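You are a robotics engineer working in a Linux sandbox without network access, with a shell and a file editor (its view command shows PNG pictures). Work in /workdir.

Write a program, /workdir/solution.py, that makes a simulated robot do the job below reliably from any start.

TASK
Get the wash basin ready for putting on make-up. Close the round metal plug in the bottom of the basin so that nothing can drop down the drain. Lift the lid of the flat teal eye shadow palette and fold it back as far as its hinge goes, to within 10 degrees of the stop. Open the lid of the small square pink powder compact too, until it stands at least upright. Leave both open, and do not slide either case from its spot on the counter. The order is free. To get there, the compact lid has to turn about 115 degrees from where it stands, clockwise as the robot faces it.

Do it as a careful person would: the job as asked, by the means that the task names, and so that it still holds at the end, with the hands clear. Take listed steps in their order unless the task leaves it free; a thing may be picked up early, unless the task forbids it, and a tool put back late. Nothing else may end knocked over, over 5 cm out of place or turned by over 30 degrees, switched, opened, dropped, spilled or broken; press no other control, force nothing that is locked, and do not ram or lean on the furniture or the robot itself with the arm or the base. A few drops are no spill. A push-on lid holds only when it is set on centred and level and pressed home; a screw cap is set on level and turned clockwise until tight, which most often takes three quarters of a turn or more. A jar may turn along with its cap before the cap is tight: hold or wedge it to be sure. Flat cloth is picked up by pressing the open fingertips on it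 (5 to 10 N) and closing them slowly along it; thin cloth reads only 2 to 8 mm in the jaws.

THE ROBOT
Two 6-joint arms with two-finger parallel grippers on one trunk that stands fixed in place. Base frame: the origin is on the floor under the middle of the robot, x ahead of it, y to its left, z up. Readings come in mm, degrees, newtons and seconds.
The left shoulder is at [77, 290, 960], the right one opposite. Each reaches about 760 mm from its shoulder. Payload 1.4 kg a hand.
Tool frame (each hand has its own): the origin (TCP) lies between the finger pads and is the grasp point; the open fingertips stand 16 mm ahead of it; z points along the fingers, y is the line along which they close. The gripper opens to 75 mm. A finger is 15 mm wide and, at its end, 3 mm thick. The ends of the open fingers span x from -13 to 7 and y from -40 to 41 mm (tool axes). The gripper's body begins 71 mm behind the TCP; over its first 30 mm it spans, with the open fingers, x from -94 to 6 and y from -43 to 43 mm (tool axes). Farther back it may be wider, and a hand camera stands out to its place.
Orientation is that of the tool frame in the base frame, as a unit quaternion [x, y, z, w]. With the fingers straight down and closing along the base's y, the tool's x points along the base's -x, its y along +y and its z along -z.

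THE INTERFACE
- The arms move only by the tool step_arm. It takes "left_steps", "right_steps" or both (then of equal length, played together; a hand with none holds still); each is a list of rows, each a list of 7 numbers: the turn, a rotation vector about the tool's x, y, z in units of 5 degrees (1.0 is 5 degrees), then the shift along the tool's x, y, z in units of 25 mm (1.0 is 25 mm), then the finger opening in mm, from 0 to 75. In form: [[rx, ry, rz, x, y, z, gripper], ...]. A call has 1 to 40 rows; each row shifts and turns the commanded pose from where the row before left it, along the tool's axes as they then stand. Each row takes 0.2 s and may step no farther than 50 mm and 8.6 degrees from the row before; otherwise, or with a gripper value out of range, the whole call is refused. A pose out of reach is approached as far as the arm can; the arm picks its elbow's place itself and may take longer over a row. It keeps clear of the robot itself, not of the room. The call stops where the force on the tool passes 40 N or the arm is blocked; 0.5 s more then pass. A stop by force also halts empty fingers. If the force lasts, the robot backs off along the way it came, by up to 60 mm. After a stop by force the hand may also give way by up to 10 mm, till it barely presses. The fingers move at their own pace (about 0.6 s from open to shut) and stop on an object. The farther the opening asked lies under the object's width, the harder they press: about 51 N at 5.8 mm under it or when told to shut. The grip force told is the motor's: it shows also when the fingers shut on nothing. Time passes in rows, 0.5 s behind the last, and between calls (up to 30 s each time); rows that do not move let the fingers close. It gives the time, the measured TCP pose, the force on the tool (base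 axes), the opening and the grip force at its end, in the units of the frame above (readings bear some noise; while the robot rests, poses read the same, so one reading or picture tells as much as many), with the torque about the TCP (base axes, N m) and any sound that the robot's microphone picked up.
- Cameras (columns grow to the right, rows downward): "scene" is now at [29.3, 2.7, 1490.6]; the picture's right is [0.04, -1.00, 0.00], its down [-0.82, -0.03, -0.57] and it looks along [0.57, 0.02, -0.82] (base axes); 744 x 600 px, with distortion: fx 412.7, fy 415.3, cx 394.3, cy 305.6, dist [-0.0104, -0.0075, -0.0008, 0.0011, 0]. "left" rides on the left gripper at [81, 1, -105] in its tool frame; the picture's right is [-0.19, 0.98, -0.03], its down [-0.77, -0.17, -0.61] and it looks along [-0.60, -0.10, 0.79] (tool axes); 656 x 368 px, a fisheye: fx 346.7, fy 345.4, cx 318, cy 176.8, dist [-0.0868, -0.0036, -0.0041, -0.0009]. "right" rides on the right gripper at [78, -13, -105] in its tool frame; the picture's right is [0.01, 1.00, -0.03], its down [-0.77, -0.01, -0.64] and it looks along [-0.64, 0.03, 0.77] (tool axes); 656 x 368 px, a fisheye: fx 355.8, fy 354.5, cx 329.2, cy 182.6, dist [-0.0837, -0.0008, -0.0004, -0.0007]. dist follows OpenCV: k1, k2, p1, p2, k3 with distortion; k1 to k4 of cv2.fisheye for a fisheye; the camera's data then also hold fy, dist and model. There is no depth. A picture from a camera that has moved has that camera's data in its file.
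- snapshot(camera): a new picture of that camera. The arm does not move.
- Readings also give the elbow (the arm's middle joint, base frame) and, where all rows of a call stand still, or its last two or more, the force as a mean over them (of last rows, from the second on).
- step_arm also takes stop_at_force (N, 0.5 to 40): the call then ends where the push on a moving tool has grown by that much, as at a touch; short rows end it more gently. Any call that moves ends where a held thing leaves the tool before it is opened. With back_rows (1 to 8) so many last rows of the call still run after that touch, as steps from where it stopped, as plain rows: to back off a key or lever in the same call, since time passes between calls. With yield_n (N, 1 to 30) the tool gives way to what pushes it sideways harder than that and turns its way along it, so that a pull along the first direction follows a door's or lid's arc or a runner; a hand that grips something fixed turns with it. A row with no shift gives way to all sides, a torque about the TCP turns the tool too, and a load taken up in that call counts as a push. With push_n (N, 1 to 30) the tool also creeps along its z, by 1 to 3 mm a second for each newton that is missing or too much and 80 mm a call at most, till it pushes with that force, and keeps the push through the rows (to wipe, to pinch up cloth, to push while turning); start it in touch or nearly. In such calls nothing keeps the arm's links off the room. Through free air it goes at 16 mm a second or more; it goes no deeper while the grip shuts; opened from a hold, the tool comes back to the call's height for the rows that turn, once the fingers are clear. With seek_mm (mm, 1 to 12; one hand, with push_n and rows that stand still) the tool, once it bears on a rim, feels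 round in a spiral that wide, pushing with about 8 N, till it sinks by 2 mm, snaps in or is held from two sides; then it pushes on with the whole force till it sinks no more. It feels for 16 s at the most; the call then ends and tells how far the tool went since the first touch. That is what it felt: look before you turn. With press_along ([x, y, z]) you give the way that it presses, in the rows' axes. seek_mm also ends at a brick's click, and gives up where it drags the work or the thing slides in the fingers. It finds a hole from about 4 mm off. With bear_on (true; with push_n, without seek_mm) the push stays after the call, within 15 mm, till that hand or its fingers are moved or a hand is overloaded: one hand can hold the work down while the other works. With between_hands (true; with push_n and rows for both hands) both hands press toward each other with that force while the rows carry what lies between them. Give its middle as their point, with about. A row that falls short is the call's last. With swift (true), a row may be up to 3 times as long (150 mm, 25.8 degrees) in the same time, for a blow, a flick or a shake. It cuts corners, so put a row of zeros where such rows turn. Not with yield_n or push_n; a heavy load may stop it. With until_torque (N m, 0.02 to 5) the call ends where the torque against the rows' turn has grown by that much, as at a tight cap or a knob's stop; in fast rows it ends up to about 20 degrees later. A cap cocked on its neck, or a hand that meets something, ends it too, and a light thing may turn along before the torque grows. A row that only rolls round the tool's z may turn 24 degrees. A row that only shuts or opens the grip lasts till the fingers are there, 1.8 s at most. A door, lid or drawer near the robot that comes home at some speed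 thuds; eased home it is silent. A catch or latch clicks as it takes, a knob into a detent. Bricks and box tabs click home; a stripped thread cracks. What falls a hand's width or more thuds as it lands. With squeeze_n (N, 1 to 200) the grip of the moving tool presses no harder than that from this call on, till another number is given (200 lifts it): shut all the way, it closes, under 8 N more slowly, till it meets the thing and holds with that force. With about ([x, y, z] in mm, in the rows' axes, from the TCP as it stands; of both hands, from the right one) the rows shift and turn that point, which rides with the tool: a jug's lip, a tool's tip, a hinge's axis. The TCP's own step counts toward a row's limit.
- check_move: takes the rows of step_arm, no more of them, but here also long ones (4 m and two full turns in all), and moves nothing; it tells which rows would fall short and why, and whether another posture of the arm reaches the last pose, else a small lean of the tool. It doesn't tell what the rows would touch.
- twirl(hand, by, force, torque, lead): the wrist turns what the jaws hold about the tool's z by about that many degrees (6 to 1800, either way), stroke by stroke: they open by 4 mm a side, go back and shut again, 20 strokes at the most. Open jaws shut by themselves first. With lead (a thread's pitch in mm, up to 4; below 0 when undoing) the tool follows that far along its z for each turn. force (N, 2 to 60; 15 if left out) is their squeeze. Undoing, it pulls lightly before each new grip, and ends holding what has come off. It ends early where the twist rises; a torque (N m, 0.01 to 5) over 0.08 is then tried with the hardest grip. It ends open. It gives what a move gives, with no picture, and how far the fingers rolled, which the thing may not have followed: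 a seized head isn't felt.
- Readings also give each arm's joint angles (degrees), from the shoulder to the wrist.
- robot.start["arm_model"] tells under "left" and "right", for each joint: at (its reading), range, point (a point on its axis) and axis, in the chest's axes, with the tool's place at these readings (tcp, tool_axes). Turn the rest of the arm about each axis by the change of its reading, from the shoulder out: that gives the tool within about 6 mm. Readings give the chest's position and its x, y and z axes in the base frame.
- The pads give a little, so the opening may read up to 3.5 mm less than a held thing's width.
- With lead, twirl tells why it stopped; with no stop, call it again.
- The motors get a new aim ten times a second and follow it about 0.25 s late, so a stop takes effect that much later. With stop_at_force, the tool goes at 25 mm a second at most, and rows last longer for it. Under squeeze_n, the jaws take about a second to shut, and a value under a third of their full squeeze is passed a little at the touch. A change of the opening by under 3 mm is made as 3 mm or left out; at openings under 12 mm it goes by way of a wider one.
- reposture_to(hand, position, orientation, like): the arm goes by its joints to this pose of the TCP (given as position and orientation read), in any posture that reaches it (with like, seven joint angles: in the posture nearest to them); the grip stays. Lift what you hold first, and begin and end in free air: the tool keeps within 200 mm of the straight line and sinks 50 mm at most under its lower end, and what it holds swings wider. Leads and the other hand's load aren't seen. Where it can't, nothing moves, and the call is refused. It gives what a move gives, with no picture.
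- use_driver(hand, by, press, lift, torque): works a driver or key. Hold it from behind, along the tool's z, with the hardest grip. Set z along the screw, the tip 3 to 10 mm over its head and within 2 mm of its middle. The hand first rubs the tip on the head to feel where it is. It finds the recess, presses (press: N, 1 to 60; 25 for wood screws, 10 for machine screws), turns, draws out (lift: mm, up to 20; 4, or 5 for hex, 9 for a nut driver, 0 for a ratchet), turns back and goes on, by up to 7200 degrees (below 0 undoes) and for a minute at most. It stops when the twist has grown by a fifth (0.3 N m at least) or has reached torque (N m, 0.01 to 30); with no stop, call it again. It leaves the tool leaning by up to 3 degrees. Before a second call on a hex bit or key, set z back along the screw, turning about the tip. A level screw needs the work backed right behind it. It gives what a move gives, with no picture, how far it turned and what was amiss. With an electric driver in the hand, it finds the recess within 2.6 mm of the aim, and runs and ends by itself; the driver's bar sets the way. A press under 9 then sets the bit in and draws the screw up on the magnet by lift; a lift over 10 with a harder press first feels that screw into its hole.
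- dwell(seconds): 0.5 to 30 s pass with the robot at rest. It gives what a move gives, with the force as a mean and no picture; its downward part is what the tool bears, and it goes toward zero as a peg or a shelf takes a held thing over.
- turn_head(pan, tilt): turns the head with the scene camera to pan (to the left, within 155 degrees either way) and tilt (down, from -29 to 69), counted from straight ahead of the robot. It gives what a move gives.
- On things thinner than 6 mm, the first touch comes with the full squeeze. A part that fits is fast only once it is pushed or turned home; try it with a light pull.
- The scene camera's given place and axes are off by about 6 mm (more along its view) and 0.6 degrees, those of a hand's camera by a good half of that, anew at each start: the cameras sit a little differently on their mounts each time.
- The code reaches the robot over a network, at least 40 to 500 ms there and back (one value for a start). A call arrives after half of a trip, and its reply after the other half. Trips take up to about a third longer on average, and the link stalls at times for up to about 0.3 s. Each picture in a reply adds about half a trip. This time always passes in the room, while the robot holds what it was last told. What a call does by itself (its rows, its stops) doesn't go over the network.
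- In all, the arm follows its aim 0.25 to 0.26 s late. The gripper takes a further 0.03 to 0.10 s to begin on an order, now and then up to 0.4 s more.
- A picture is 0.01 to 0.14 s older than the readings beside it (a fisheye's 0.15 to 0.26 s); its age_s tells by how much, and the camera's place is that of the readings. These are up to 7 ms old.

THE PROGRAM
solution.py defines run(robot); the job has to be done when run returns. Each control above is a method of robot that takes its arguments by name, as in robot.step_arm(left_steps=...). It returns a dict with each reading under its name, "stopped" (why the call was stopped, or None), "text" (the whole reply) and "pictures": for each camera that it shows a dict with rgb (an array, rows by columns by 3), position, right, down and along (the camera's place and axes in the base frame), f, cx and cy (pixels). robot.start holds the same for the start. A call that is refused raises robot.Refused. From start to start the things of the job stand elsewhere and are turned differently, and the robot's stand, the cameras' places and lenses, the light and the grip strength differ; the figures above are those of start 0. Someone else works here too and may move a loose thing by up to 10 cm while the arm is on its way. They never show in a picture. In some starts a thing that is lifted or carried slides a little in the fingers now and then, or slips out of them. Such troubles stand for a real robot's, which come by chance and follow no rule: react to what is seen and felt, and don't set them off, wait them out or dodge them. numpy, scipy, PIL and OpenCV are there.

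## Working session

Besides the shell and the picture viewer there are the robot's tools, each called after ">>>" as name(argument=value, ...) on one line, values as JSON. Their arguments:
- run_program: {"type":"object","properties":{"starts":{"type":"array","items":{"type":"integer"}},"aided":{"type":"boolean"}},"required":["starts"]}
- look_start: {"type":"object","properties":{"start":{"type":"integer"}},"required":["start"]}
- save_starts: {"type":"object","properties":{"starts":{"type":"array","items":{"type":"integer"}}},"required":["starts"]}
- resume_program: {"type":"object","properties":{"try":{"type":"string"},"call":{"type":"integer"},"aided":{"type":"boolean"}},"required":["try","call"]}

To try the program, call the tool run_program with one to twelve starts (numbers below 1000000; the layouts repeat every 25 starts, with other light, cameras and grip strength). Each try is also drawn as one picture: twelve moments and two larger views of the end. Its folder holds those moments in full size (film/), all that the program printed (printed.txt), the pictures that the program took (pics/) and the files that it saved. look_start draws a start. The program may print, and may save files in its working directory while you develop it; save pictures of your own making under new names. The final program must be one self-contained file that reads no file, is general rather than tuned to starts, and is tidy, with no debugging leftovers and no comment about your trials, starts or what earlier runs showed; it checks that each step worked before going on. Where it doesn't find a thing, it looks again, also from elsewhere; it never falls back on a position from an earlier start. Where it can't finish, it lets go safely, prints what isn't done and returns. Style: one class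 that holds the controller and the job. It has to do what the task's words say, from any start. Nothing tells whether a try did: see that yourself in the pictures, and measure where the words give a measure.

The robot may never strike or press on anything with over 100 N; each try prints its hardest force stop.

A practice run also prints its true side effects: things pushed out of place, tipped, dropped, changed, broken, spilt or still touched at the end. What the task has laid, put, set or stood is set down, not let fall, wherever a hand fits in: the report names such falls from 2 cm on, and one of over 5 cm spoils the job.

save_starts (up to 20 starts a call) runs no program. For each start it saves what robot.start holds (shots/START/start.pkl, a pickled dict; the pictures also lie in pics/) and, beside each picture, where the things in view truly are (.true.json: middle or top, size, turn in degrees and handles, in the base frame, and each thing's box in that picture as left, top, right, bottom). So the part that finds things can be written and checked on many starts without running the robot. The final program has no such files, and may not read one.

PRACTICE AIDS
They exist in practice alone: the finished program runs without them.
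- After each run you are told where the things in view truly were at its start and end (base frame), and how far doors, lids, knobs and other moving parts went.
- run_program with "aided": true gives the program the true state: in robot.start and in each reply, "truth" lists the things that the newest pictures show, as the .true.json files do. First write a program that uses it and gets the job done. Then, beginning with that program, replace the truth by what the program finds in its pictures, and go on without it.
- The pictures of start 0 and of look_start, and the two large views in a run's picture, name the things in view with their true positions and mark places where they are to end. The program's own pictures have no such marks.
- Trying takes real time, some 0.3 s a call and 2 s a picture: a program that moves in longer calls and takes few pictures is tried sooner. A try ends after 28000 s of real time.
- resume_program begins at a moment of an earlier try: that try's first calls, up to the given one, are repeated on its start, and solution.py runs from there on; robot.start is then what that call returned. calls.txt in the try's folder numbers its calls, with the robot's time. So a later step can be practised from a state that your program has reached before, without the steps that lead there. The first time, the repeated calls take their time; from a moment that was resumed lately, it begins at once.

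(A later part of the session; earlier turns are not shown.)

```bash
cd /workdir; cat src/b_ways.py src/f_plug.py
```

```text
# ---- grips and pushes, in a case's frame

def bowl_depth(places):
    """How far at the least the bowl lies below the counter at places that are counted from the plug."""
    return PLUG_DEPTH * np.maximum(0, 1 - (((places - BOWL_MIDDLE) / (BOWL_RIM - 25)) ** 2).sum(-1)) ** 0.75


def case_spheres(case):
    """Spheres (x, y, z, radius) that cover a case."""
    x, y = np.divide(CASE_SIZE[case.kind], 2) - 12
    base = np.array(list(product(np.linspace(-x, x, 4), (-y, y), [10]))) * case.scale
    return np.c_[apply(case.frame, np.vstack([base, apply(lid_swing(case, case.lid), base)])), np.full(16, 18)]


def finger_gap(first, second):
    """Distance between the fingers of two tool poses, as seen along the case's depth."""
    if abs(second[2, 1]) > 0.9:  # jaws on a corner take up that end of the case
        return 45 - (apply(first, FINGER_SHAPE)[:, 0] * np.sign(second[0, 3])).max()
    if abs(first[:3, 1] @ second[:3, 1]) < 0.5:
        return np.inf
    shapes = [apply(tool, FINGER_SHAPE)[:, [0, 2]] for tool in (first, second)]
    normals = unit(np.vstack([np.roll(shape, 1, 0) - shape for shape in shapes])) @ [[0, 1], [-1, 0]]
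    a, b = (shape @ normals.T for shape in shapes)
    return np.maximum(a.min(0) - b.max(0), b.min(0) - a.max(0)).max()


def deepest_finger(held):
    """How far up the unscaled case the fingers reach that hold its base."""
    tips = TIP + np.array(list(product((-5, 6), (-held.width / 2, held.width / 2), [0])))
    return apply(inverse(held.frame), tips)[:, 2].max() / held.scale


def astride(point, lean, side, up=1, across=Y):
    """Tool pose with the jaws across a level axis and the deepest corner of the fingertips at a point's height."""
    along = np.cross(across, Z)
    rotation = axes(np.sin(np.radians(lean)) * along - up * np.cos(np.radians(lean)) * Z, side * along)
    return pose(point - rotation @ TIP + up * 5.5 * abs(rotation[2, 0]) * Z, rotation)


def edge_grip(case, x, lean, side, depth, up=1, roll=0, across=Y):
    """A pinch on two opposite edges of the shut case, from above (up = 1) or from below.

    With a roll above 0 the rear finger reaches deeper; depth is that of the other one. Where the
    jaws barely fit, the way brings the deeper finger to its edge first.
    """
    length = CASE_SIZE[case.kind] @ across[:2]
    span = length + TAB_LENGTH * (up > 0 and abs(x) < 5) * across[1]
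    spare, along, lead = 75 - span * case.scale, np.cross(across, Z), -1 if roll < 0 else 1
    full = depth + span * np.sin(np.radians(abs(roll)))
    edge = case.scale * (length / 2 if lead > 0 else span - length / 2)

    def stage(sunk, gap, tilt):
        tip = x * along - lead * (edge + gap) * across + (LID_TOP * case.scale * (up > 0) - up * sunk) * Z
        return turn(along, up * tilt, tip) @ astride(tip + 37.5 * lead * across, lean, side, up, across)

    way = [stage(-14, spare / 2, roll), stage(full, spare / 2, roll)]
    if spare < 12:
        way[:1] = [stage(-10, 6, 11 * lead), stage(8, 6, 11 * lead), stage(8, -1.5, 11 * lead),
                   stage(max(full, 10), -1.5, roll)]
    if span * case.scale > TIGHT:
        way[3:] = [stage(3.5 + 1.3 * tilt, -2.5, tilt * lead) for tilt in (6, 3.5, 1.5)]
        way += [stage(6, -1.5, 0), stage(min(full, 9), 0, 0)]
    tab = apply(inverse(way[-1]), list(product((-7.5, 7.5), [0], (13, 17))))[:, [0, 2]].tolist()
    finger = np.float32(FINGER_SHAPE[:, [0, 2]])
    grazes = span == length and max(cv2.pointPolygonTest(finger, corner, True) for corner in tab) > -4
    part = lid_swing(case, case.lid * (up > 0))
    return SimpleNamespace(way=part @ way, frame=part @ way[-1], later=[], normal=up * part[:3, 2], rise=25, span=span,
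                           opening=75, part="lid" if up > 0 else "base", lid=case.lid,
                           cost=0.1 * abs(lean) + 0.15 * abs(x) + 100 * grazes * across[1])


def corner_grip(case, corner, bite, heading, slant, side):
    """A pinch on the top and the bottom of a shut case's corner, the fingers slanting down a little."""
    outward, fall = spin(2, np.radians(heading)) @ unit(corner), np.tan(np.radians(slant))
    rotation = axes(-outward - fall * Z, side * np.cross(Z, outward))
    under = (np.r_[CASE_SIZE[case.kind], 0] * case.scale / 2 - 13) * corner - (bite - 13) * outward
    under[2] = -3 - bite * fall
    frame = pose(under, rotation) @ pose(21 * np.sign(rotation[2, 1]) * Y - TIP)
    way = [pose((bite + back) * outward + up * Z) @ frame for back, up in ((35, 35), (25, -3))]
    return SimpleNamespace(way=way, frame=frame, later=[], normal=outward, rise=25, span=LID_TOP, opening=42,
                           part="corner", lid=0, under=under, cost=0.5 * slant + 0.1 * abs(heading) + 26 - bite)


def face_grip(case, x, lean, side, lid):
    """A pinch on both faces of the lid when it stands at this angle."""
    front = CASE_SIZE[case.kind][1] * case.scale / 2
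    edge = lid_swing(case, lid) @ pose([x, front, (HINGE_HEIGHT + LID_TOP) * case.scale / 2], spin(0, -np.pi / 2))
    way = [edge @ astride(-0.7 * front * Z, lean, side) @ pose(back * unit(EYE - TIP)) for back in (25, 0)]
    return SimpleNamespace(way=way, frame=way[-1], later=[], normal=edge[:3, 2], rise=-10, span=LID_TOP - HINGE_HEIGHT,
                           opening=40, part="faces", lid=lid, place=(x, lean, side),
                           cost=0.1 * abs(lean) + 0.3 * abs(x))


def clamped(held, swing):
    """A case in the tool's frame with its lid flat against a jaw, and the changes still open to it."""
    lid = lid_swing(held, held.lid)
    normal = (held.frame @ lid)[:3, 2]
    frame = nudge(np.r_[ORIGIN, np.degrees(np.cross(normal, Y) * np.sign(normal[1]))]) @ held.frame
    frame[1, 3] -= apply(frame @ lid, Z * (LID_TOP - held.grip.span / 2) * held.scale)[1]

    def about(axis, point):
        return np.r_[np.radians(np.cross(axis, Z * BASE_TOP - point)), axis]

    pinch, spread = inverse(frame)[:3, 3], np.zeros((7, 7))
    spread[:3, :3] = lid[:3, :3] * [3, 3, 0.7]
    spread[:6, 3:6] = np.transpose([about(axis, pinch) for axis in (lid[:3, :3] * [0.5, 0.5, 2]).T])
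    spread[:, 6] = np.r_[about(-swing * X, hinge(held)), swing]
    return changed(held, frame=frame), spread


def standing(case, stance, droop):
    """The motion that stands the case's lid at an angle to the counter, the base hanging down to its front edge."""
    front = Y * CASE_SIZE[case.kind][1] * case.scale / 2
    return turn(X, -droop, front) @ lid_swing(case, stance + droop - case.lid)


def in_gap(case, place, stance, radius, angle):
    """The tool with its fingers at an angle to the base and their tips at a radius and angle from the hinge."""
    rotation = face_grip(case, *place, stance).frame[:3, :3]
    return pose(apply(lid_swing(case, angle), hinge(case) + [place[0], radius, 0]), rotation) @ pose(-TIP)


def lid_spread(case, place, stance):
    """Shut fingertips that come down on the base. As they part, one turns the lid and the other holds the base."""
    depth = CASE_SIZE[case.kind][1] * case.scale
    end, slant = np.radians([STOP + 2 if case.kind == "palette" else STOP - 3, stance])
    sides = np.cos([end - slant, slant]) / np.sin(end)
    span = min(80, (depth - 9) / sides.max())
    out, apart = span * sides[0], spin(0, slant)[:, 2]
    way = [in_gap(case, place, stance, *at)
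           for at in ((depth + 18, case.lid / 2), (out + 12, min(25, case.lid / 2)), (out, 0))]
    frame = way[2] = pose(3 * apart + (1.5 + 5.5 * abs(way[2][2, 0])) * Z) @ way[2]
    stroke = (span - 6) * apart
    return SimpleNamespace(way=way, frame=frame, later=[pose(stroke / 2) @ frame], stroke=stroke,
                           normal=Z, rise=15, opening=0, span=0, part="none",
                           cost=0.4 * abs(place[0]) + 0.1 * abs(place[1]) + 0.7 * abs(stance - 56))


def lid_push(case, place, stance):
    """Shut fingertips that push the lid back near its edge, while its own weight keeps the base down."""
    lever = CASE_SIZE[case.kind][1] * case.scale - 14
    frame, *later = (in_gap(case, place, stance + (STOP - angle) / 4, lever, angle)
                     for angle in np.linspace(case.lid - 13, STOP + 2, 7))
    outside = in_gap(case, place, stance + (STOP + 13 - case.lid) / 4, lever + 32, case.lid / 2)
    return SimpleNamespace(way=[outside, frame], frame=frame, later=later, stroke=None,
                           normal=Z, rise=15, opening=0, span=0, part="none",
                           cost=0.8 * abs(place[0]) + 0.1 * abs(place[1]) + 0.2 * stance + 120)


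def rim_pushes(case, degrees):
    """Pushes on a shut case's long sides that turn it by an angle, each about the pivot that friction gives it."""
    half = np.r_[CASE_SIZE[case.kind], 0] * case.scale / 2
    for (share, rub), side in product(((0.8, 0), (0.55, 0.25), (0.3, 0.25)), (1, -1)):
        outward, along = side * Y, -np.sign(degrees) * side * X
        point, force = half * (outward + share * along) + LID_TOP * case.scale * Z, rub * along - outward
        pivot = np.cross(Z, force) * DRAG_RADIUS ** 2 / np.cross(point, force)[2]
        yield SimpleNamespace(point=point, outward=outward, pivot=pivot, degrees=degrees,
                              motion=turn(Z, degrees, pivot), cost=4)


def side_pushes(push, rotations):
    """Shut fingertips that come down beside the lid's rim and follow the point that they push."""
    points = [apply(turn(Z, angle, push.pivot), push.point) for angle in np.linspace(0, push.degrees, 5)]
    for rotation, depth in product(rotations, (6, 11)):
        fingers, slant = SHUT_FINGERS @ rotation.T, np.degrees(np.arccos(rotation[2] @ unit(EYE - TIP)))
        lowest = fingers[fingers[:, 2].argmin()]
        low = fingers[fingers[:, 2] < lowest[2] + depth - 1]
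        touch = low[(low @ push.outward).argmin()]
        tool = pose(-np.r_[touch[:2], lowest[2] + depth], rotation)
        first, *later = (pose(point) @ tool for point in points)
        frame = pose((2 + depth / 3 + 12 * max(0, -rotation[:, 2] @ push.outward)) * push.outward) @ first
        body = apply(tool, BODY_CORNERS)
        grazing = max(0, slant - 72) + max(0, 8 - np.maximum(body @ push.outward, body[:, 2]).min())
        yield SimpleNamespace(way=[pose((depth + 12) * Z) @ frame], frame=frame, later=later,
                              normal=Z, rise=20, opening=0, span=0, part="none",
                              cost=0.3 * (lowest - touch) @ push.outward + 12 - depth + 0.05 * slant + 3 * grazing)


def stand_off(case, grip):
    """The pose before a grip's way in from which the camera sees the whole case, the fingers well clear of it."""
    start = grip.way[0]
    shifts = np.array(list(product(range(-60, 161, 10), [0], range(-160, 1, 10))), float)
    shifts = shifts[shifts @ start[:3, :3].T @ grip.normal >= grip.rise]
    points = apply(inverse(start), case_spheres(changed(case, frame=np.eye(4)))[:, :3]) - shifts[:, None]
    bearings = np.degrees(np.arctan2(EYE[0] - points[..., 0], points[..., 2] - EYE[2]))
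    hidden = np.maximum(0, np.abs(bearings - 38) - 18).mean(1)
    near = np.maximum(0, 65 - np.linalg.norm((points - TIP)[..., ::2], axis=-1).min(1))
    return start @ pose(shifts[np.argmin(40 * hidden + 10 * near + np.linalg.norm(shifts, axis=1))])

    # ---- the plug

    def pointing(self, points):
        """The hand and the turn of its tool that suit pressing down best; each arm reads the point differently."""
        best, plug = (-np.inf, None, None), self.room[:3, 3] - PLUG_DEPTH * Z
        for lean, hand, azimuth, roll in product(range(15, 61, 5), HANDS, range(-90, 91, 15), range(-180, 180, 10)):
            rotation = spin(2, np.radians(azimuth)) @ spin(1, np.radians(180 - lean)) @ spin(2, np.radians(roll))
            score = -0.4 * lean - 0.6 * np.degrees(np.arccos(rotation[2] @ unit(EYE - TIP)))
            if score + 95 > best[0]:
                shifts = (ORIGIN, 40 * Z, 20 * Z - 70 * rotation[:, 2])
                postures = [joints_for(hand, pose(points[hand] - rotation @ TIP + shift, rotation)) for shift in shifts]
                slack = min(self.slack(q) for q in postures)
                if slack > 3:
                    gap = min(self.clearance(hand, q, points[hand] - plug) for q in postures)
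                    score += 1.5 * min(slack, 35) + min(gap, 40) + 2 * min(0, gap - 30)
                    best = max(best, (score, hand, rotation), key=lambda item: item[0])
        if best[1] is None:
            raise RuntimeError("the plug is out of reach")
        return best[1:]

    def press_down(self, hand, target, force):
        """Lowers the fingertips over a pose until they touch, presses and lifts them. Returns the level they got to."""
        self.settle(hand, pose(40 * Z) @ target, tries=3)
        for height in range(24, -41, -8):
            self.settle(hand, pose(height * Z) @ target, tries=1, mm=4)
            if apply(self.tool(hand), TIP)[2] > apply(target, TIP)[2] + height + 11:
                break
        self.move(hand, *[self.loaded(hand, self.tool(hand), -force * Z)] * 2, mm=5)
        level = apply(self.tool(hand), TIP)[2]
        self.move(hand, self.tool(hand), pose(45 * Z) @ self.tool(hand), mm=12)
        return level

    def sight_plug(self, hand, rotation, centre, doubt):
        """Brings the shut fingers over the plug and returns its middle. In doubt, its size tells how far off it is."""
        self.travel(OTHER[hand], PARKED)
        self.opening[hand] = 0.0
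        for height, back in ((50, 90), (20, 70)):
            self.travel(hand, self.posture(hand, pose(centre + height * Z, rotation) @ pose(-back * Z - TIP)))
            plug = fit_plug(self.look(hand), centre)
            if plug.clearness < 0.55:
                raise RuntimeError(f"the {hand} camera doesn't make out the plug")
            eye = self.seen.camera[:3, 3]
            centre = eye + (plug.centre - eye) / plug.scale ** doubt
        return centre

    def close_plug(self):
        """Presses on the plug with shut fingertips until the head's camera sees that it has gone all the way down."""
        centre = self.room[:3, 3] - PLUG_DEPTH * Z
        centres, cap, drops = dict.fromkeys(HANDS, centre), centre + PLUG_TRAVEL * Z, [0]
        for _ in range(4):
            hand, rotation = self.pointing(centres)
            centres[hand] = centre = self.sight_plug(hand, rotation, centres[hand], doubt=0.4)
            if self.slack(joints_for(hand, pose(centre, rotation) @ pose(-TIP))) > -13:
                break  # a little more tilt makes up for so much
        for force in (7, 12, 18, 26):
            if len(drops) > 1:
                centre = self.sight_plug(hand, rotation, centre, doubt=0)
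            centre[2] = self.press_down(hand, pose(centre, rotation) @ pose(-TIP), force)
            self.move(hand, self.aside(hand, self.aim[hand] @ pose(-80 * Z)))
            self.travel(hand, PARKED)
            drops.append(cap_drop(self.first_view, self.look("scene"), cap))
            if drops[-1] > PLUG_TRAVEL - 1.2 or PLUG_TRAVEL / 2 < drops[-1] < drops[-2] + 0.7:
                return
        raise RuntimeError("the plug doesn't stay down")
```

>>> run_program(starts=[345,346,347,348,349,350,351,352,353,354,355,356], aided=false)

```text
start 345: the program ran to its end; ended at 536 s after 331 calls; force stops 0; side effects: none; picture: runs/125_start345/film.png
truly, at the start (base frame, mm): basin stopper middle [558.0, -75.0, 695.0], slid to 14.0 (shut 0.0, open 14.0); compact lid middle [651.0, 222.0, 808.0], turned to -0.0 degrees (shut 0.0, open 115.0); compact lid middle [282.0, -99.0, 806.0], turned to -0.0 degrees (shut 0.0, open 115.0); soap pump middle [473.0, -282.0, 967.0], slid to -0.0 (shut 0.0, open 12.0); bath soap box middle [509.0, -349.0, 1049.0], turned -138.0 degrees; soap bottle middle [467.0, -286.0, 869.0], turned -173.0 degrees; sprayer trigger middle [232.0, -472.0, 679.0], turned to -0.0 degrees (shut 0.0, open 9.0); bidet sprayer middle [263.0, -492.0, 659.0], turned 132.0 degrees; powder compact middle [282.0, -100.0, 797.0], turned 129.0 degrees; framed picture middle [111.0, -728.0, 915.0], turned -138.0 degrees; small rubber duck middle [551.0, -296.0, 1053.0], turned -168.0 degrees; body lotion bottle middle [68.0, -667.0, 834.0], turned -150.0 degrees; flush lever middle [108.0, -474.0, 679.0], turned to -0.0 degrees (shut 0.0, open 32.0); tip-out tray middle [452.0, 101.0, 659.0], turned to -0.0 degrees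 (shut 0.0, open 40.0); toothbrush middle [599.0, -296.0, 1124.0], turned -48.0 degrees; tank lid middle [53.0, -676.0, 733.0], turned 132.0 degrees
truly, at the end (base frame, mm): basin stopper middle [558.0, -75.0, 681.0], slid to 0.0 (shut 0.0, open 14.0); compact lid middle [651.0, 166.0, 837.0], turned to 115.0 degrees (shut 0.0, open 115.0); compact lid middle [275.0, -79.0, 814.0], turned to 17.8 degrees (shut 0.0, open 115.0); bathroom light switch middle [623.0, 347.0, 1197.0], turned to 50.0 degrees (shut 0.0, open 50.0); fan switch middle [658.0, 308.0, 1188.0], turned to -0.0 degrees (shut 0.0, open 50.0); toothbrush middle [599.0, -296.0, 1124.0], turned -48.0 degrees; bath soap box middle [509.0, -349.0, 1049.0], turned -138.0 degrees; small rubber duck middle [551.0, -296.0, 1053.0], turned -168.0 degrees; right mirror door middle [471.0, -324.0, 1722.0], slid to 0.0 (shut 0.0, open 225.0); soap pump middle [473.0, -282.0, 967.0], slid to -0.0 (shut 0.0, open 12.0)
truly, parts that move: basin stopper slides from 0 (shut) to 14 (open) mm: 14 at the start, -0 to 14 on the way, 0 at the end; compact lid turns from 0 (shut) to 115 (open) degrees: -0 at the start, -0 to -0 on the way, -0 at the end; compact lid turns from 0 (shut) to 115 (open) degrees: -0 at the start, -0 to -0 on the way, -0 at the end; soap pump slides from 0 (shut) to 12 (open) mm: -0 at the start, -0 to -0 on the way, -0 at the end; sprayer trigger turns from 0 (shut) to 9 (open) degrees: -0 at the start, -0 to -0 on the way, -0 at the end; flush lever turns from 0 (shut) to 32 (open) degrees: -0 at the start, -0 to -0 on the way, -0 at the end; tip-out tray turns from 0 (shut) to 40 (open) degrees: -0 at the start, -0 to -0 on the way, -0 at the end; bathroom light switch turns from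 0 (shut) to 50 (open) degrees: 50 at the start, 50 to 50 on the way, 50 at the end
Trying again: opening the compact, as the left arm is in something's way.
Trying again: opening the compact, as it stands off its spot.
Not done: opening the compact, as it stands off its spot.

start 346: the program ran to its end; ended at 551 s after 314 calls; force stops 0; side effects: none; picture: runs/125_start346/film.png
truly, at the start (base frame, mm): basin stopper middle [555.0, 357.0, 699.0], slid to 14.0 (shut 0.0, open 14.0); compact lid middle [491.0, 619.0, 813.0], turned to -0.0 degrees (shut 0.0, open 115.0); compact lid middle [351.0, 160.0, 811.0], turned to -0.0 degrees (shut 0.0, open 115.0); powder compact middle [350.0, 160.0, 802.0], turned 10.0 degrees; tip-out tray middle [358.0, 416.0, 663.0], turned to -0.0 degrees (shut 0.0, open 40.0); soap pump middle [660.0, 174.0, 971.0], slid to -0.0 (shut 0.0, open 12.0); soap bottle middle [659.0, 166.0, 874.0], turned -125.0 degrees; eye shadow palette middle [491.0, 618.0, 804.0], turned 122.0 degrees; small rubber duck middle [700.0, 189.0, 1057.0], turned -126.0 degrees; bath soap box middle [704.0, 122.0, 1053.0], turned -96.0 degrees
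truly, at the end (base frame, mm): basin stopper middle [555.0, 357.0, 685.0], slid to -0.0 (shut 0.0, open 14.0); compact lid middle [441.0, 586.0, 840.0], turned to 115.0 degrees (shut 0.0, open 115.0); compact lid middle [343.0, 204.0, 832.0], turned to 115.0 degrees (shut 0.0, open 115.0)
truly, parts that move: basin stopper slides from 0 (shut) to 14 (open) mm: 14 at the start, -0 to 14 on the way, -0 at the end; compact lid turns from 0 (shut) to 115 (open) degrees: -0 at the start, -0 to -0 on the way, -0 at the end; compact lid turns from 0 (shut) to 115 (open) degrees: -0 at the start, -0 to -0 on the way, -0 at the end; tip-out tray turns from 0 (shut) to 40 (open) degrees: -0 at the start, -0 to -0 on the way, -0 at the end; soap pump slides from 0 (shut) to 12 (open) mm: -0 at the start, -0 to -0 on the way, -0 at the end; body lotion pump slides from 0 (shut) to 12 (open) mm: -0 at the start, -0 to -0 on the way, -0 at the end; hot basin tap turns from 0 (shut) to 120 (open) degrees: 0 at the start, 0 to 0 on the way, 0 at the end; cold basin tap turns from 0 (shut) to 120 (open) degrees: 0 at the start, 0 to 0 on the way, 0 at the end

start 347: the program ran to its end; ended at 581 s after 326 calls; force stops 0; side effects: none; picture: runs/125_start347/film.png
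truly, at the start (base frame, mm): basin stopper middle [503.0, 380.0, 700.0], slid to 14.0 (shut 0.0, open 14.0); compact lid middle [483.0, 661.0, 813.0], turned to -0.0 degrees (shut 0.0, open 115.0); compact lid middle [385.0, 144.0, 813.0], turned to -0.0 degrees (shut 0.0, open 115.0); body lotion pump middle [582.0, -389.0, 943.0], slid to -0.0 (shut 0.0, open 12.0); body lotion bottle middle [587.0, -384.0, 838.0], turned -104.0 degrees; flush lever middle [476.0, -220.0, 684.0], turned to -0.0 degrees (shut 0.0, open 32.0); tank lid middle [584.0, -401.0, 737.0], turned 178.0 degrees; framed picture middle [662.0, -396.0, 919.0], turned -92.0 degrees; powder compact middle [386.0, 143.0, 803.0], turned -124.0 degrees; sprayer trigger middle [562.0, -131.0, 684.0], turned to -0.0 degrees (shut 0.0, open 9.0); tip-out tray middle [303.0, 427.0, 664.0], turned to -0.0 degrees (shut 0.0, open 40.0); bidet sprayer middle [597.0, -122.0, 664.0], turned 178.0 degrees; soap pump middle [628.0, 188.0, 971.0], slid to -0.0 (shut 0.0, open 12.0); cold basin tap middle [653.0, 291.0, 846.0], turned to 0.0 degrees (shut 0.0, open 120.0); small rubber duck middle [657.0, 221.0, 1057.0], turned -122.0 degrees; hot basin tap middle [657.0, 401.0, 846.0], turned to 0.0 degrees (shut 0.0, open 120.0)
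truly, at the end (base frame, mm): basin stopper middle [503.0, 380.0, 686.0], slid to 0.0 (shut 0.0, open 14.0); compact lid middle [496.0, 609.0, 841.0], turned to 115.0 degrees (shut 0.0, open 115.0); compact lid middle [424.0, 110.0, 834.0], turned to 115.0 degrees (shut 0.0, open 115.0); toothbrush middle [690.0, 256.0, 1129.0], turned -2.0 degrees; small rubber duck middle [657.0, 221.0, 1057.0], turned -122.0 degrees; bath soap box middle [666.0, 154.0, 1054.0], turned -92.0 degrees
truly, parts that move: basin stopper slides from 0 (shut) to 14 (open) mm: 14 at the start, -0 to 14 on the way, 0 at the end; compact lid turns from 0 (shut) to 115 (open) degrees: -0 at the start, -0 to -0 on the way, -0 at the end; compact lid turns from 0 (shut) to 115 (open) degrees: -0 at the start, -0 to -0 on the way, -0 at the end; body lotion pump slides from 0 (shut) to 12 (open) mm: -0 at the start, -0 to -0 on the way, -0 at the end; flush lever turns from 0 (shut) to 32 (open) degrees: -0 at the start, -0 to -0 on the way, -0 at the end; sprayer trigger turns from 0 (shut) to 9 (open) degrees: -0 at the start, -0 to -0 on the way, -0 at the end; tip-out tray turns from 0 (shut) to 40 (open) degrees: -0 at the start, -0 to -0 on the way, -0 at the end; soap pump slides from 0 (shut) to 12 (open) mm: -0 at the start, -0 to -0 on the way, -0 at the end

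start 348: the program ran to its end; ended at 614 s after 348 calls; force stops 0; side effects: none; picture: runs/125_start348/film.png
truly, at the start (base frame, mm): basin stopper middle [700.0, 42.0, 709.0], slid to 14.0 (shut 0.0, open 14.0); compact lid middle [638.0, 289.0, 824.0], turned to -0.0 degrees (shut 0.0, open 115.0); compact lid middle [705.0, -204.0, 821.0], turned to -0.0 degrees (shut 0.0, open 115.0); bathroom light switch middle [456.0, 392.0, 1211.0], turned to 50.0 degrees (shut 0.0, open 50.0); fan switch middle [508.0, 388.0, 1201.0], turned to -0.0 degrees (shut 0.0, open 50.0); tip-out tray middle [501.0, 97.0, 673.0], turned to -0.0 degrees (shut 0.0, open 40.0); eye shadow palette middle [639.0, 289.0, 814.0], turned -72.0 degrees; powder compact middle [705.0, -204.0, 812.0], turned -18.0 degrees
truly, at the end (base frame, mm): basin stopper middle [700.0, 42.0, 700.0], slid to 5.6 (shut 0.0, open 14.0); compact lid middle [643.0, 288.0, 824.0], turned to -0.0 degrees (shut 0.0, open 115.0); compact lid middle [722.0, -165.0, 843.0], turned to 115.0 degrees (shut 0.0, open 115.0); bathroom light switch middle [456.0, 392.0, 1211.0], turned to 50.0 degrees (shut 0.0, open 50.0); fan switch middle [508.0, 388.0, 1201.0], turned to -0.0 degrees (shut 0.0, open 50.0)
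truly, parts that move: basin stopper slides from 0 (shut) to 14 (open) mm: 14 at the start, 5.6 to 14 on the way, 5.6 at the end; compact lid turns from 0 (shut) to 115 (open) degrees: -0 at the start, -0 to -0 on the way, -0 at the end; compact lid turns from 0 (shut) to 115 (open) degrees: -0 at the start, -0 to -0 on the way, -0 at the end; bathroom light switch turns from 0 (shut) to 50 (open) degrees: 50 at the start, 50 to 50 on the way, 50 at the end; fan switch turns from 0 (shut) to 50 (open) degrees: -0 at the start, -0 to -0 on the way, -0 at the end; tip-out tray turns from 0 (shut) to 40 (open) degrees: -0 at the start, -0 to -0 on the way, -0 at the end; hot basin tap turns from 0 (shut) to 120 (open) degrees: 0 at the start, 0 to 0 on the way, 0 at the end; cold basin tap turns from 0 (shut) to 120 (open) degrees: 0 at the start, 0 to 0 on the way, 0 at the end
Not done: opening the palette, as the wide open jaws don't go over the palette.

start 349: the program ran to its end; ended at 978 s after 487 calls; force stops 0; side effects: none; picture: runs/125_start349/film.png
truly, at the start (base frame, mm): basin stopper middle [623.0, -31.0, 706.0], slid to 14.0 (shut 0.0, open 14.0); compact lid middle [766.0, 190.0, 820.0], turned to -0.0 degrees (shut 0.0, open 115.0); compact lid middle [371.0, -82.0, 819.0], turned to -0.0 degrees (shut 0.0, open 115.0); powder compact middle [371.0, -81.0, 809.0], turned 7.0 degrees; soap pump middle [565.0, -241.0, 978.0], slid to -0.0 (shut 0.0, open 12.0); soap bottle middle [563.0, -248.0, 880.0], turned -134.0 degrees; tip-out tray middle [490.0, 127.0, 670.0], turned to -0.0 degrees (shut 0.0, open 40.0); small rubber duck middle [650.0, -251.0, 1064.0], turned -159.0 degrees; bath soap box middle [617.0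, -310.0, 1060.0], turned -129.0 degrees; bathroom light switch middle [620.0, 396.0, 1208.0], turned to 50.0 degrees (shut 0.0, open 50.0)
truly, at the end (base frame, mm): basin stopper middle [623.0, -31.0, 692.0], slid to 0.0 (shut 0.0, open 14.0); compact lid middle [725.0, 174.0, 848.0], turned to 115.0 degrees (shut 0.0, open 115.0); compact lid middle [366.0, -36.0, 841.0], turned to 115.0 degrees (shut 0.0, open 115.0); bathroom light switch middle [620.0, 396.0, 1208.0], turned to 50.0 degrees (shut 0.0, open 50.0); fan switch middle [661.0, 363.0, 1199.0], turned to -0.0 degrees (shut 0.0, open 50.0); toothbrush middle [697.0, -242.0, 1135.0], turned -39.0 degrees; bath soap box middle [617.0, -310.0, 1060.0], turned -129.0 degrees; small rubber duck middle [650.0, -251.0, 1064.0], turned -159.0 degrees; soap pump middle [565.0, -241.0, 978.0], slid to -0.0 (shut 0.0, open 12.0)
truly, parts that move: basin stopper slides from 0 (shut) to 14 (open) mm: 14 at the start, -0 to 14 on the way, 0 at the end; compact lid turns from 0 (shut) to 115 (open) degrees: -0 at the start, -0 to -0 on the way, -0 at the end; compact lid turns from 0 (shut) to 115 (open) degrees: -0 at the start, -0 to -0 on the way, -0 at the end; soap pump slides from 0 (shut) to 12 (open) mm: -0 at the start, -0 to -0 on the way, -0 at the end; tip-out tray turns from 0 (shut) to 40 (open) degrees: -0 at the start, -0 to -0 on the way, -0 at the end; bathroom light switch turns from 0 (shut) to 50 (open) degrees: 50 at the start, 50 to 50 on the way, 50 at the end; fan switch turns from 0 (shut) to 50 (open) degrees: -0 at the start, -0 to -0 on the way, -0 at the end; cold basin tap turns from 0 (shut) to 120 (open) degrees: 0 at the start, 0 to 0 on the way, 0 at the end
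Trying again, as the right fingers don't get round the palette.
Trying again, as the left hand has missed the palette.
Trying again, as the lid doesn't stand as expected.

start 350: the program ran to its end; ended at 590 s after 354 calls; force stops 0; side effects: none; picture: runs/125_start350/film.png
truly, at the start (base frame, mm): basin stopper middle [588.0, -122.0, 700.0], slid to 14.0 (shut 0.0, open 14.0); compact lid middle [731.0, 101.0, 814.0], turned to -0.0 degrees (shut 0.0, open 115.0); compact lid middle [321.0, -78.0, 814.0], turned to -0.0 degrees (shut 0.0, open 115.0); powder compact middle [321.0, -78.0, 803.0], turned 6.0 degrees; bath soap box middle [526.0, -394.0, 1054.0], turned -141.0 degrees; soap pump middle [504.0, -322.0, 972.0], slid to -0.0 (shut 0.0, open 12.0); soap bottle middle [500.0, -328.0, 875.0], turned -155.0 degrees; sprayer trigger middle [245.0, -504.0, 684.0], turned to -0.0 degrees (shut 0.0, open 9.0); framed picture middle [112.0, -754.0, 919.0], turned -141.0 degrees; small rubber duck middle [571.0, -343.0, 1058.0], turned -171.0 degrees; bidet sprayer middle [275.0, -525.0, 664.0], turned 129.0 degrees; flush lever middle [121.0, -500.0, 684.0], turned to -0.0 degrees (shut 0.0, open 32.0); body lotion bottle middle [29.0, -707.0, 838.0], turned 167.0 degrees; toothbrush middle [619.0, -344.0, 1129.0], turned -51.0 degrees; tank lid middle [57.0, -699.0, 737.0], turned 129.0 degrees; tip-out tray middle [490.0, 59.0, 664.0], turned to -0.0 degrees (shut 0.0, open 40.0)
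truly, at the end (base frame, mm): basin stopper middle [588.0, -122.0, 686.0], slid to -0.0 (shut 0.0, open 14.0); compact lid middle [752.0, 54.0, 842.0], turned to 115.0 degrees (shut 0.0, open 115.0); compact lid middle [313.0, -26.0, 836.0], turned to 115.0 degrees (shut 0.0, open 115.0); toothbrush middle [619.0, -344.0, 1129.0], turned -51.0 degrees; bathroom light switch middle [672.0, 297.0, 1202.0], turned to 50.0 degrees (shut 0.0, open 50.0); small rubber duck middle [571.0, -343.0, 1058.0], turned -171.0 degrees; bath soap box middle [526.0, -394.0, 1054.0], turned -141.0 degrees; fan switch middle [705.0, 257.0, 1193.0], turned to -0.0 degrees (shut 0.0, open 50.0); right mirror door middle [490.0, -367.0, 1728.0], slid to 0.0 (shut 0.0, open 225.0); soap pump middle [504.0, -322.0, 972.0], slid to -0.0 (shut 0.0, open 12.0)
truly, parts that move: basin stopper slides from 0 (shut) to 14 (open) mm: 14 at the start, -0 to 14 on the way, -0 at the end; compact lid turns from 0 (shut) to 115 (open) degrees: -0 at the start, -0 to -0 on the way, -0 at the end; compact lid turns from 0 (shut) to 115 (open) degrees: -0 at the start, -0 to -0 on the way, -0 at the end; soap pump slides from 0 (shut) to 12 (open) mm: -0 at the start, -0 to -0 on the way, -0 at the end; sprayer trigger turns from 0 (shut) to 9 (open) degrees: -0 at the start, -0 to -0 on the way, -0 at the end; flush lever turns from 0 (shut) to 32 (open) degrees: -0 at the start, -0 to -0 on the way, -0 at the end; tip-out tray turns from 0 (shut) to 40 (open) degrees: -0 at the start, -0 to -0 on the way, -0 at the end; bathroom light switch turns from 0 (shut) to 50 (open) degrees: 50 at the start, 50 to 50 on the way, 50 at the end
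Trying again: opening the palette, as the left hand has missed the palette.

start 351: the program ran to its end; ended at 521 s after 309 calls; force stops 0; side effects: none; picture: runs/125_start351/film.png
truly, at the start (base frame, mm): basin stopper middle [518.0, 348.0, 702.0], slid to 14.0 (shut 0.0, open 14.0); compact lid middle [343.0, 608.0, 815.0], turned to -0.0 degrees (shut 0.0, open 115.0); compact lid middle [339.0, 135.0, 815.0], turned to -0.0 degrees (shut 0.0, open 115.0); powder compact middle [339.0, 135.0, 805.0], turned -154.0 degrees; eye shadow palette middle [343.0, 608.0, 805.0], turned 125.0 degrees; tip-out tray middle [318.0, 396.0, 666.0], turned to -0.0 degrees (shut 0.0, open 40.0); soap pump middle [608.0, 135.0, 974.0], slid to -0.0 (shut 0.0, open 12.0); soap bottle middle [603.0, 129.0, 877.0], turned -161.0 degrees; bathroom light switch middle [263.0, 690.0, 1204.0], turned to 50.0 degrees (shut 0.0, open 50.0); fan switch middle [315.0, 688.0, 1195.0], turned to -0.0 degrees (shut 0.0, open 50.0); bath soap box middle [679.0, 120.0, 1056.0], turned -93.0 degrees; small rubber duck middle [671.0, 188.0, 1060.0], turned -123.0 degrees
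truly, at the end (base frame, mm): basin stopper middle [518.0, 348.0, 688.0], slid to 0.0 (shut 0.0, open 14.0); compact lid middle [300.0, 579.0, 843.0], turned to 114.9 degrees (shut 0.0, open 115.0); compact lid middle [354.0, 95.0, 836.0], turned to 115.0 degrees (shut 0.0, open 115.0); toothbrush middle [704.0, 222.0, 1131.0], turned -3.0 degrees; small rubber duck middle [671.0, 188.0, 1060.0], turned -123.0 degrees
truly, parts that move: basin stopper slides from 0 (shut) to 14 (open) mm: 14 at the start, 0 to 14 on the way, 0 at the end; compact lid turns from 0 (shut) to 115 (open) degrees: -0 at the start, -0 to -0 on the way, -0 at the end; compact lid turns from 0 (shut) to 115 (open) degrees: -0 at the start, -0 to -0 on the way, -0 at the end; tip-out tray turns from 0 (shut) to 40 (open) degrees: -0 at the start, -0 to -0 on the way, -0 at the end; soap pump slides from 0 (shut) to 12 (open) mm: -0 at the start, -0 to -0 on the way, -0 at the end; bathroom light switch turns from 0 (shut) to 50 (open) degrees: 50 at the start, 50 to 50 on the way, 50 at the end; fan switch turns from 0 (shut) to 50 (open) degrees: -0 at the start, -0 to -0 on the way, -0 at the end; body lotion pump slides from 0 (shut) to 12 (open) mm: -0 at the start, -0 to -0 on the way, -0 at the end

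start 352: the program ran to its end; ended at 654 s after 358 calls; force stops 0; side effects: none; picture: runs/125_start352/film.png
truly, at the start (base frame, mm): basin stopper middle [694.0, 193.0, 711.0], slid to 14.0 (shut 0.0, open 14.0); compact lid middle [591.0, 437.0, 824.0], turned to -0.0 degrees (shut 0.0, open 115.0); compact lid middle [527.0, -69.0, 824.0], turned to -0.0 degrees (shut 0.0, open 115.0); powder compact middle [527.0, -69.0, 814.0], turned 74.0 degrees; bathroom light switch middle [392.0, 496.0, 1213.0], turned to 50.0 degrees (shut 0.0, open 50.0); fan switch middle [444.0, 501.0, 1204.0], turned to -0.0 degrees (shut 0.0, open 50.0); tip-out tray middle [489.0, 213.0, 675.0], turned to -0.0 degrees (shut 0.0, open 40.0); eye shadow palette middle [592.0, 436.0, 815.0], turned -127.0 degrees
truly, at the end (base frame, mm): basin stopper middle [694.0, 193.0, 711.0], slid to 14.0 (shut 0.0, open 14.0); compact lid middle [634.0, 415.0, 852.0], turned to 115.0 degrees (shut 0.0, open 115.0); compact lid middle [484.0, -58.0, 846.0], turned to 112.3 degrees (shut 0.0, open 115.0); bathroom light switch middle [392.0, 496.0, 1213.0], turned to 50.0 degrees (shut 0.0, open 50.0); fan switch middle [444.0, 501.0, 1204.0], turned to -0.0 degrees (shut 0.0, open 50.0)
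truly, parts that move: basin stopper slides from 0 (shut) to 14 (open) mm: 14 at the start, 14 to 14 on the way, 14 at the end; compact lid turns from 0 (shut) to 115 (open) degrees: -0 at the start, -0 to -0 on the way, -0 at the end; compact lid turns from 0 (shut) to 115 (open) degrees: -0 at the start, -0 to -0 on the way, -0 at the end; bathroom light switch turns from 0 (shut) to 50 (open) degrees: 50 at the start, 50 to 50 on the way, 50 at the end; fan switch turns from 0 (shut) to 50 (open) degrees: -0 at the start, -0 to -0 on the way, -0 at the end; tip-out tray turns from 0 (shut) to 40 (open) degrees: -0 at the start, -0 to -0 on the way, -0 at the end; compact lid turns from 0 (shut) to 115 (open) degrees: -0 at the start, -0 to -0 on the way, -0 at the end; hot basin tap turns from 0 (shut) to 120 (open) degrees: 0 at the start, 0 to 0 on the way, 0 at the end
Trying again: closing the plug, as the left camera doesn't make out the plug.
Trying again: closing the plug, as the left camera doesn't make out the plug.
Not done: closing the plug, as the left camera doesn't make out the plug.

start 353: the program ran to its end; ended at 973 s after 458 calls; force stops 0; side effects: none; picture: runs/125_start353/film.png
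truly, at the start (base frame, mm): basin stopper middle [691.0, -33.0, 695.0], slid to 14.0 (shut 0.0, open 14.0); compact lid middle [635.0, 243.0, 810.0], turned to -0.0 degrees (shut 0.0, open 115.0); compact lid middle [493.0, -217.0, 809.0], turned to -0.0 degrees (shut 0.0, open 115.0); powder compact middle [494.0, -217.0, 799.0], turned -104.0 degrees; bathroom light switch middle [436.0, 309.0, 1198.0], turned to 50.0 degrees (shut 0.0, open 50.0); fan switch middle [488.0, 307.0, 1188.0], turned to -0.0 degrees (shut 0.0, open 50.0); tip-out tray middle [491.0, 15.0, 660.0], turned to -0.0 degrees (shut 0.0, open 40.0); eye shadow palette middle [636.0, 243.0, 800.0], turned -82.0 degrees
truly, at the end (base frame, mm): basin stopper middle [691.0, -33.0, 681.0], slid to -0.0 (shut 0.0, open 14.0); compact lid middle [692.0, 244.0, 837.0], turned to 115.0 degrees (shut 0.0, open 115.0); compact lid middle [536.0, -225.0, 832.0], turned to 110.6 degrees (shut 0.0, open 115.0); bathroom light switch middle [436.0, 309.0, 1198.0], turned to 50.0 degrees (shut 0.0, open 50.0); fan switch middle [488.0, 307.0, 1188.0], turned to -0.0 degrees (shut 0.0, open 50.0)
truly, parts that move: basin stopper slides from 0 (shut) to 14 (open) mm: 14 at the start, -0 to 14 on the way, -0 at the end; compact lid turns from 0 (shut) to 115 (open) degrees: -0 at the start, -0 to -0 on the way, -0 at the end; compact lid turns from 0 (shut) to 115 (open) degrees: -0 at the start, -0 to -0 on the way, -0 at the end; bathroom light switch turns from 0 (shut) to 50 (open) degrees: 50 at the start, 50 to 50 on the way, 50 at the end; fan switch turns from 0 (shut) to 50 (open) degrees: -0 at the start, -0 to -0 on the way, -0 at the end; tip-out tray turns from 0 (shut) to 40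 (open) degrees: -0 at the start, -0 to -0 on the way, -0 at the end; compact lid turns from 0 (shut) to 115 (open) degrees: -0 at the start, -0 to -0 on the way, -0 at the end; hot basin tap turns from 0 (shut) to 120 (open) degrees: 0 at the start, 0 to 0 on the way, 0 at the end
Trying again, as the compact has slipped from a hand.

start 354: the program ran to its end; ended at 521 s after 338 calls; force stops 0; side effects: none; picture: runs/125_start354/film.png
truly, at the start (base frame, mm): basin stopper middle [586.0, -1.0, 710.0], slid to 14.0 (shut 0.0, open 14.0); compact lid middle [631.0, 307.0, 824.0], turned to -0.0 degrees (shut 0.0, open 115.0); compact lid middle [320.0, -63.0, 822.0], turned to -0.0 degrees (shut 0.0, open 115.0); powder compact middle [320.0, -62.0, 813.0], turned -5.0 degrees; soap pump middle [527.0, -197.0, 982.0], slid to -0.0 (shut 0.0, open 12.0); soap bottle middle [524.0, -204.0, 885.0], turned -150.0 degrees; tip-out tray middle [458.0, 160.0, 675.0], turned to -0.0 degrees (shut 0.0, open 40.0); eye shadow palette middle [631.0, 307.0, 814.0], turned 149.0 degrees; bath soap box middle [574.0, -279.0, 1065.0], turned -130.0 degrees; small rubber duck middle [609.0, -221.0, 1068.0], turned -160.0 degrees; bathroom light switch middle [594.0, 426.0, 1212.0], turned to 50.0 degrees (shut 0.0, open 50.0); fan switch middle [634.0, 392.0, 1203.0], turned to -0.0 degrees (shut 0.0, open 50.0); cold basin tap middle [649.0, -163.0, 856.0], turned to 0.0 degrees (shut 0.0, open 120.0); toothbrush middle [656.0, -214.0, 1140.0], turned -40.0 degrees
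truly, at the end (base frame, mm): basin stopper middle [586.0, -1.0, 696.0], slid to 0.0 (shut 0.0, open 14.0); compact lid middle [604.0, 256.0, 853.0], turned to 114.9 degrees (shut 0.0, open 115.0); compact lid middle [322.0, -24.0, 842.0], turned to 114.9 degrees (shut 0.0, open 115.0); bathroom light switch middle [594.0, 426.0, 1212.0], turned to 50.0 degrees (shut 0.0, open 50.0); fan switch middle [634.0, 392.0, 1203.0], turned to -0.0 degrees (shut 0.0, open 50.0); toothbrush middle [656.0, -214.0, 1140.0], turned -40.0 degrees; bath soap box middle [574.0, -279.0, 1065.0], turned -130.0 degrees; small rubber duck middle [609.0, -221.0, 1068.0], turned -160.0 degrees; right mirror door middle [533.0, -259.0, 1738.0], slid to 0.0 (shut 0.0, open 225.0); soap pump middle [527.0, -197.0, 982.0], slid to -0.0 (shut 0.0, open 12.0)
truly, parts that move: basin stopper slides from 0 (shut) to 14 (open) mm: 14 at the start, -0 to 14 on the way, 0 at the end; compact lid turns from 0 (shut) to 115 (open) degrees: -0 at the start, -0 to -0 on the way, -0 at the end; compact lid turns from 0 (shut) to 115 (open) degrees: -0 at the start, -0 to -0 on the way, -0 at the end; soap pump slides from 0 (shut) to 12 (open) mm: -0 at the start, -0 to -0 on the way, -0 at the end; tip-out tray turns from 0 (shut) to 40 (open) degrees: -0 at the start, -0 to -0 on the way, -0 at the end; bathroom light switch turns from 0 (shut) to 50 (open) degrees: 50 at the start, 50 to 50 on the way, 50 at the end; fan switch turns from 0 (shut) to 50 (open) degrees: -0 at the start, -0 to -0 on the way, -0 at the end; cold basin tap turns from 0 (shut) to 120 (open) degrees: 0 at the start, 0 to 0 on the way, 0 at the end

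start 355: the program ran to its end; ended at 331 s after 169 calls; force stops 0; side effects: none; picture: runs/125_start355/film.png
truly, at the start (base frame, mm): basin stopper middle [613.0, -42.0, 701.0], slid to 14.0 (shut 0.0, open 14.0); compact lid middle [751.0, 192.0, 816.0], turned to -0.0 degrees (shut 0.0, open 115.0); compact lid middle [317.0, -75.0, 814.0], turned to -0.0 degrees (shut 0.0, open 115.0); powder compact middle [318.0, -75.0, 805.0], turned -54.0 degrees; tip-out tray middle [492.0, 125.0, 666.0], turned to -0.0 degrees (shut 0.0, open 40.0); soap pump middle [585.0, -295.0, 973.0], slid to -0.0 (shut 0.0, open 12.0); soap bottle middle [580.0, -300.0, 876.0], turned -169.0 degrees; bath soap box middle [588.0, -319.0, 1056.0], turned -133.0 degrees; bathroom light switch middle [640.0, 385.0, 1204.0], turned to 50.0 degrees (shut 0.0, open 50.0); small rubber duck middle [626.0, -263.0, 1059.0], turned -163.0 degrees; fan switch middle [678.0, 349.0, 1194.0], turned to -0.0 degrees (shut 0.0, open 50.0)
truly, at the end (base frame, mm): basin stopper middle [613.0, -42.0, 687.0], slid to -0.0 (shut 0.0, open 14.0); compact lid middle [751.0, 192.0, 816.0], turned to -0.0 degrees (shut 0.0, open 115.0); compact lid middle [356.0, -51.0, 836.0], turned to 115.0 degrees (shut 0.0, open 115.0); bathroom light switch middle [640.0, 385.0, 1204.0], turned to 50.0 degrees (shut 0.0, open 50.0); toothbrush middle [673.0, -258.0, 1131.0], turned -43.0 degrees; fan switch middle [678.0, 349.0, 1194.0], turned to -0.0 degrees (shut 0.0, open 50.0); bath soap box middle [588.0, -319.0, 1056.0], turned -133.0 degrees; small rubber duck middle [626.0, -263.0, 1059.0], turned -163.0 degrees; right mirror door middle [549.0, -297.0, 1729.0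], slid to 0.0 (shut 0.0, open 225.0)
truly, parts that move: basin stopper slides from 0 (shut) to 14 (open) mm: 14 at the start, -0 to 14 on the way, -0 at the end; compact lid turns from 0 (shut) to 115 (open) degrees: -0 at the start, -0 to -0 on the way, -0 at the end; compact lid turns from 0 (shut) to 115 (open) degrees: -0 at the start, -0 to -0 on the way, -0 at the end; tip-out tray turns from 0 (shut) to 40 (open) degrees: -0 at the start, -0 to -0 on the way, -0 at the end; soap pump slides from 0 (shut) to 12 (open) mm: -0 at the start, -0 to -0 on the way, -0 at the end; bathroom light switch turns from 0 (shut) to 50 (open) degrees: 50 at the start, 50 to 50 on the way, 50 at the end; fan switch turns from 0 (shut) to 50 (open) degrees: -0 at the start, -0 to -0 on the way, -0 at the end; right mirror door slides from 0 (shut) to 225 (open) mm: 0 at the start, 0 to 0 on the way, 0 at the end
Trying again: opening the palette, as no hand could set it down open.
Trying again: opening the palette, as no hand could set it down open.
Not done: opening the palette, as no hand could set it down open.

start 356: the program ran to its end; ended at 535 s after 336 calls; force stops 0; side effects: none; picture: runs/125_start356/film.png
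truly, at the start (base frame, mm): basin stopper middle [532.0, 342.0, 703.0], slid to 14.0 (shut 0.0, open 14.0); compact lid middle [513.0, 607.0, 817.0], turned to -0.0 degrees (shut 0.0, open 115.0); compact lid middle [438.0, 104.0, 816.0], turned to -0.0 degrees (shut 0.0, open 115.0); powder compact middle [438.0, 104.0, 806.0], turned 75.0 degrees; tip-out tray middle [333.0, 392.0, 667.0], turned to -0.0 degrees (shut 0.0, open 40.0); eye shadow palette middle [513.0, 606.0, 807.0], turned 173.0 degrees; soap pump middle [605.0, 150.0, 974.0], slid to -0.0 (shut 0.0, open 12.0); fan switch middle [332.0, 683.0, 1195.0], turned to -0.0 degrees (shut 0.0, open 50.0); soap bottle middle [606.0, 143.0, 877.0], turned -113.0 degrees; bathroom light switch middle [280.0, 686.0, 1205.0], turned to 50.0 degrees (shut 0.0, open 50.0); hot basin tap middle [687.0, 361.0, 849.0], turned to 0.0 degrees (shut 0.0, open 120.0); drain lift rod middle [701.0, 305.0, 871.0], slid to -0.0 (shut 0.0, open 20.0); cold basin tap middle [681.0, 251.0, 849.0], turned to 0.0 degrees (shut 0.0, open 120.0); small rubber duck middle [684.0, 180.0, 1060.0], turned -123.0 degrees; bath soap box middle [691.0, 113.0, 1057.0], turned -93.0 degrees
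truly, at the end (base frame, mm): basin stopper middle [532.0, 342.0, 689.0], slid to 0.0 (shut 0.0, open 14.0); compact lid middle [513.0, 556.0, 846.0], turned to 115.0 degrees (shut 0.0, open 115.0); compact lid middle [400.0, 114.0, 839.0], turned to 115.0 degrees (shut 0.0, open 115.0); toothbrush middle [717.0, 215.0, 1132.0], turned -3.0 degrees; small rubber duck middle [684.0, 180.0, 1060.0], turned -123.0 degrees
truly, parts that move: basin stopper slides from 0 (shut) to 14 (open) mm: 14 at the start, -0 to 14 on the way, 0 at the end; compact lid turns from 0 (shut) to 115 (open) degrees: -0 at the start, -0 to -0 on the way, -0 at the end; compact lid turns from 0 (shut) to 115 (open) degrees: -0 at the start, -0 to -0 on the way, -0 at the end; tip-out tray turns from 0 (shut) to 40 (open) degrees: -0 at the start, -0 to -0 on the way, -0 at the end; soap pump slides from 0 (shut) to 12 (open) mm: -0 at the start, -0 to -0 on the way, -0 at the end; fan switch turns from 0 (shut) to 50 (open) degrees: -0 at the start, -0 to -0 on the way, -0 at the end; bathroom light switch turns from 0 (shut) to 50 (open) degrees: 50 at the start, 50 to 50 on the way, 50 at the end; hot basin tap turns from 0 (shut) to 120 (open) degrees: 0 at the start, 0 to 0 on the way, 0 at the end
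Trying again, as the palette has slipped from a hand.
```

```bash
cd /workdir; cp solution.py /tmp/solution_run125.py; n=$(ls runs | cut -d_ -f1 | sort -n | tail -1); for d in runs/${n}_*; do echo "== $d"; cat $d/printed.txt | cut -c1-190 | head -14; done
```

```text
== runs/125_start345
Trying again: opening the compact, as the left arm is in something's way.
Trying again: opening the compact, as it stands off its spot.
Not done: opening the compact, as it stands off its spot.
== runs/125_start346
== runs/125_start347
== runs/125_start348
Not done: opening the palette, as the wide open jaws don't go over the palette.
== runs/125_start349
Trying again, as the right fingers don't get round the palette.
Trying again, as the left hand has missed the palette.
Trying again, as the lid doesn't stand as expected.
== runs/125_start350
Trying again: opening the palette, as the left hand has missed the palette.
== runs/125_start351
== runs/125_start352
Trying again: closing the plug, as the left camera doesn't make out the plug.
Trying again: closing the plug, as the left camera doesn't make out the plug.
Not done: closing the plug, as the left camera doesn't make out the plug.
== runs/125_start353
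Trying again, as the compact has slipped from a hand.
== runs/125_start354
== runs/125_start355
Trying again: opening the palette, as no hand could set it down open.
Trying again: opening the palette, as no hand could set it down open.
Not done: opening the palette, as no hand could set it down open.
== runs/125_start356
Trying again, as the palette has slipped from a hand.
```

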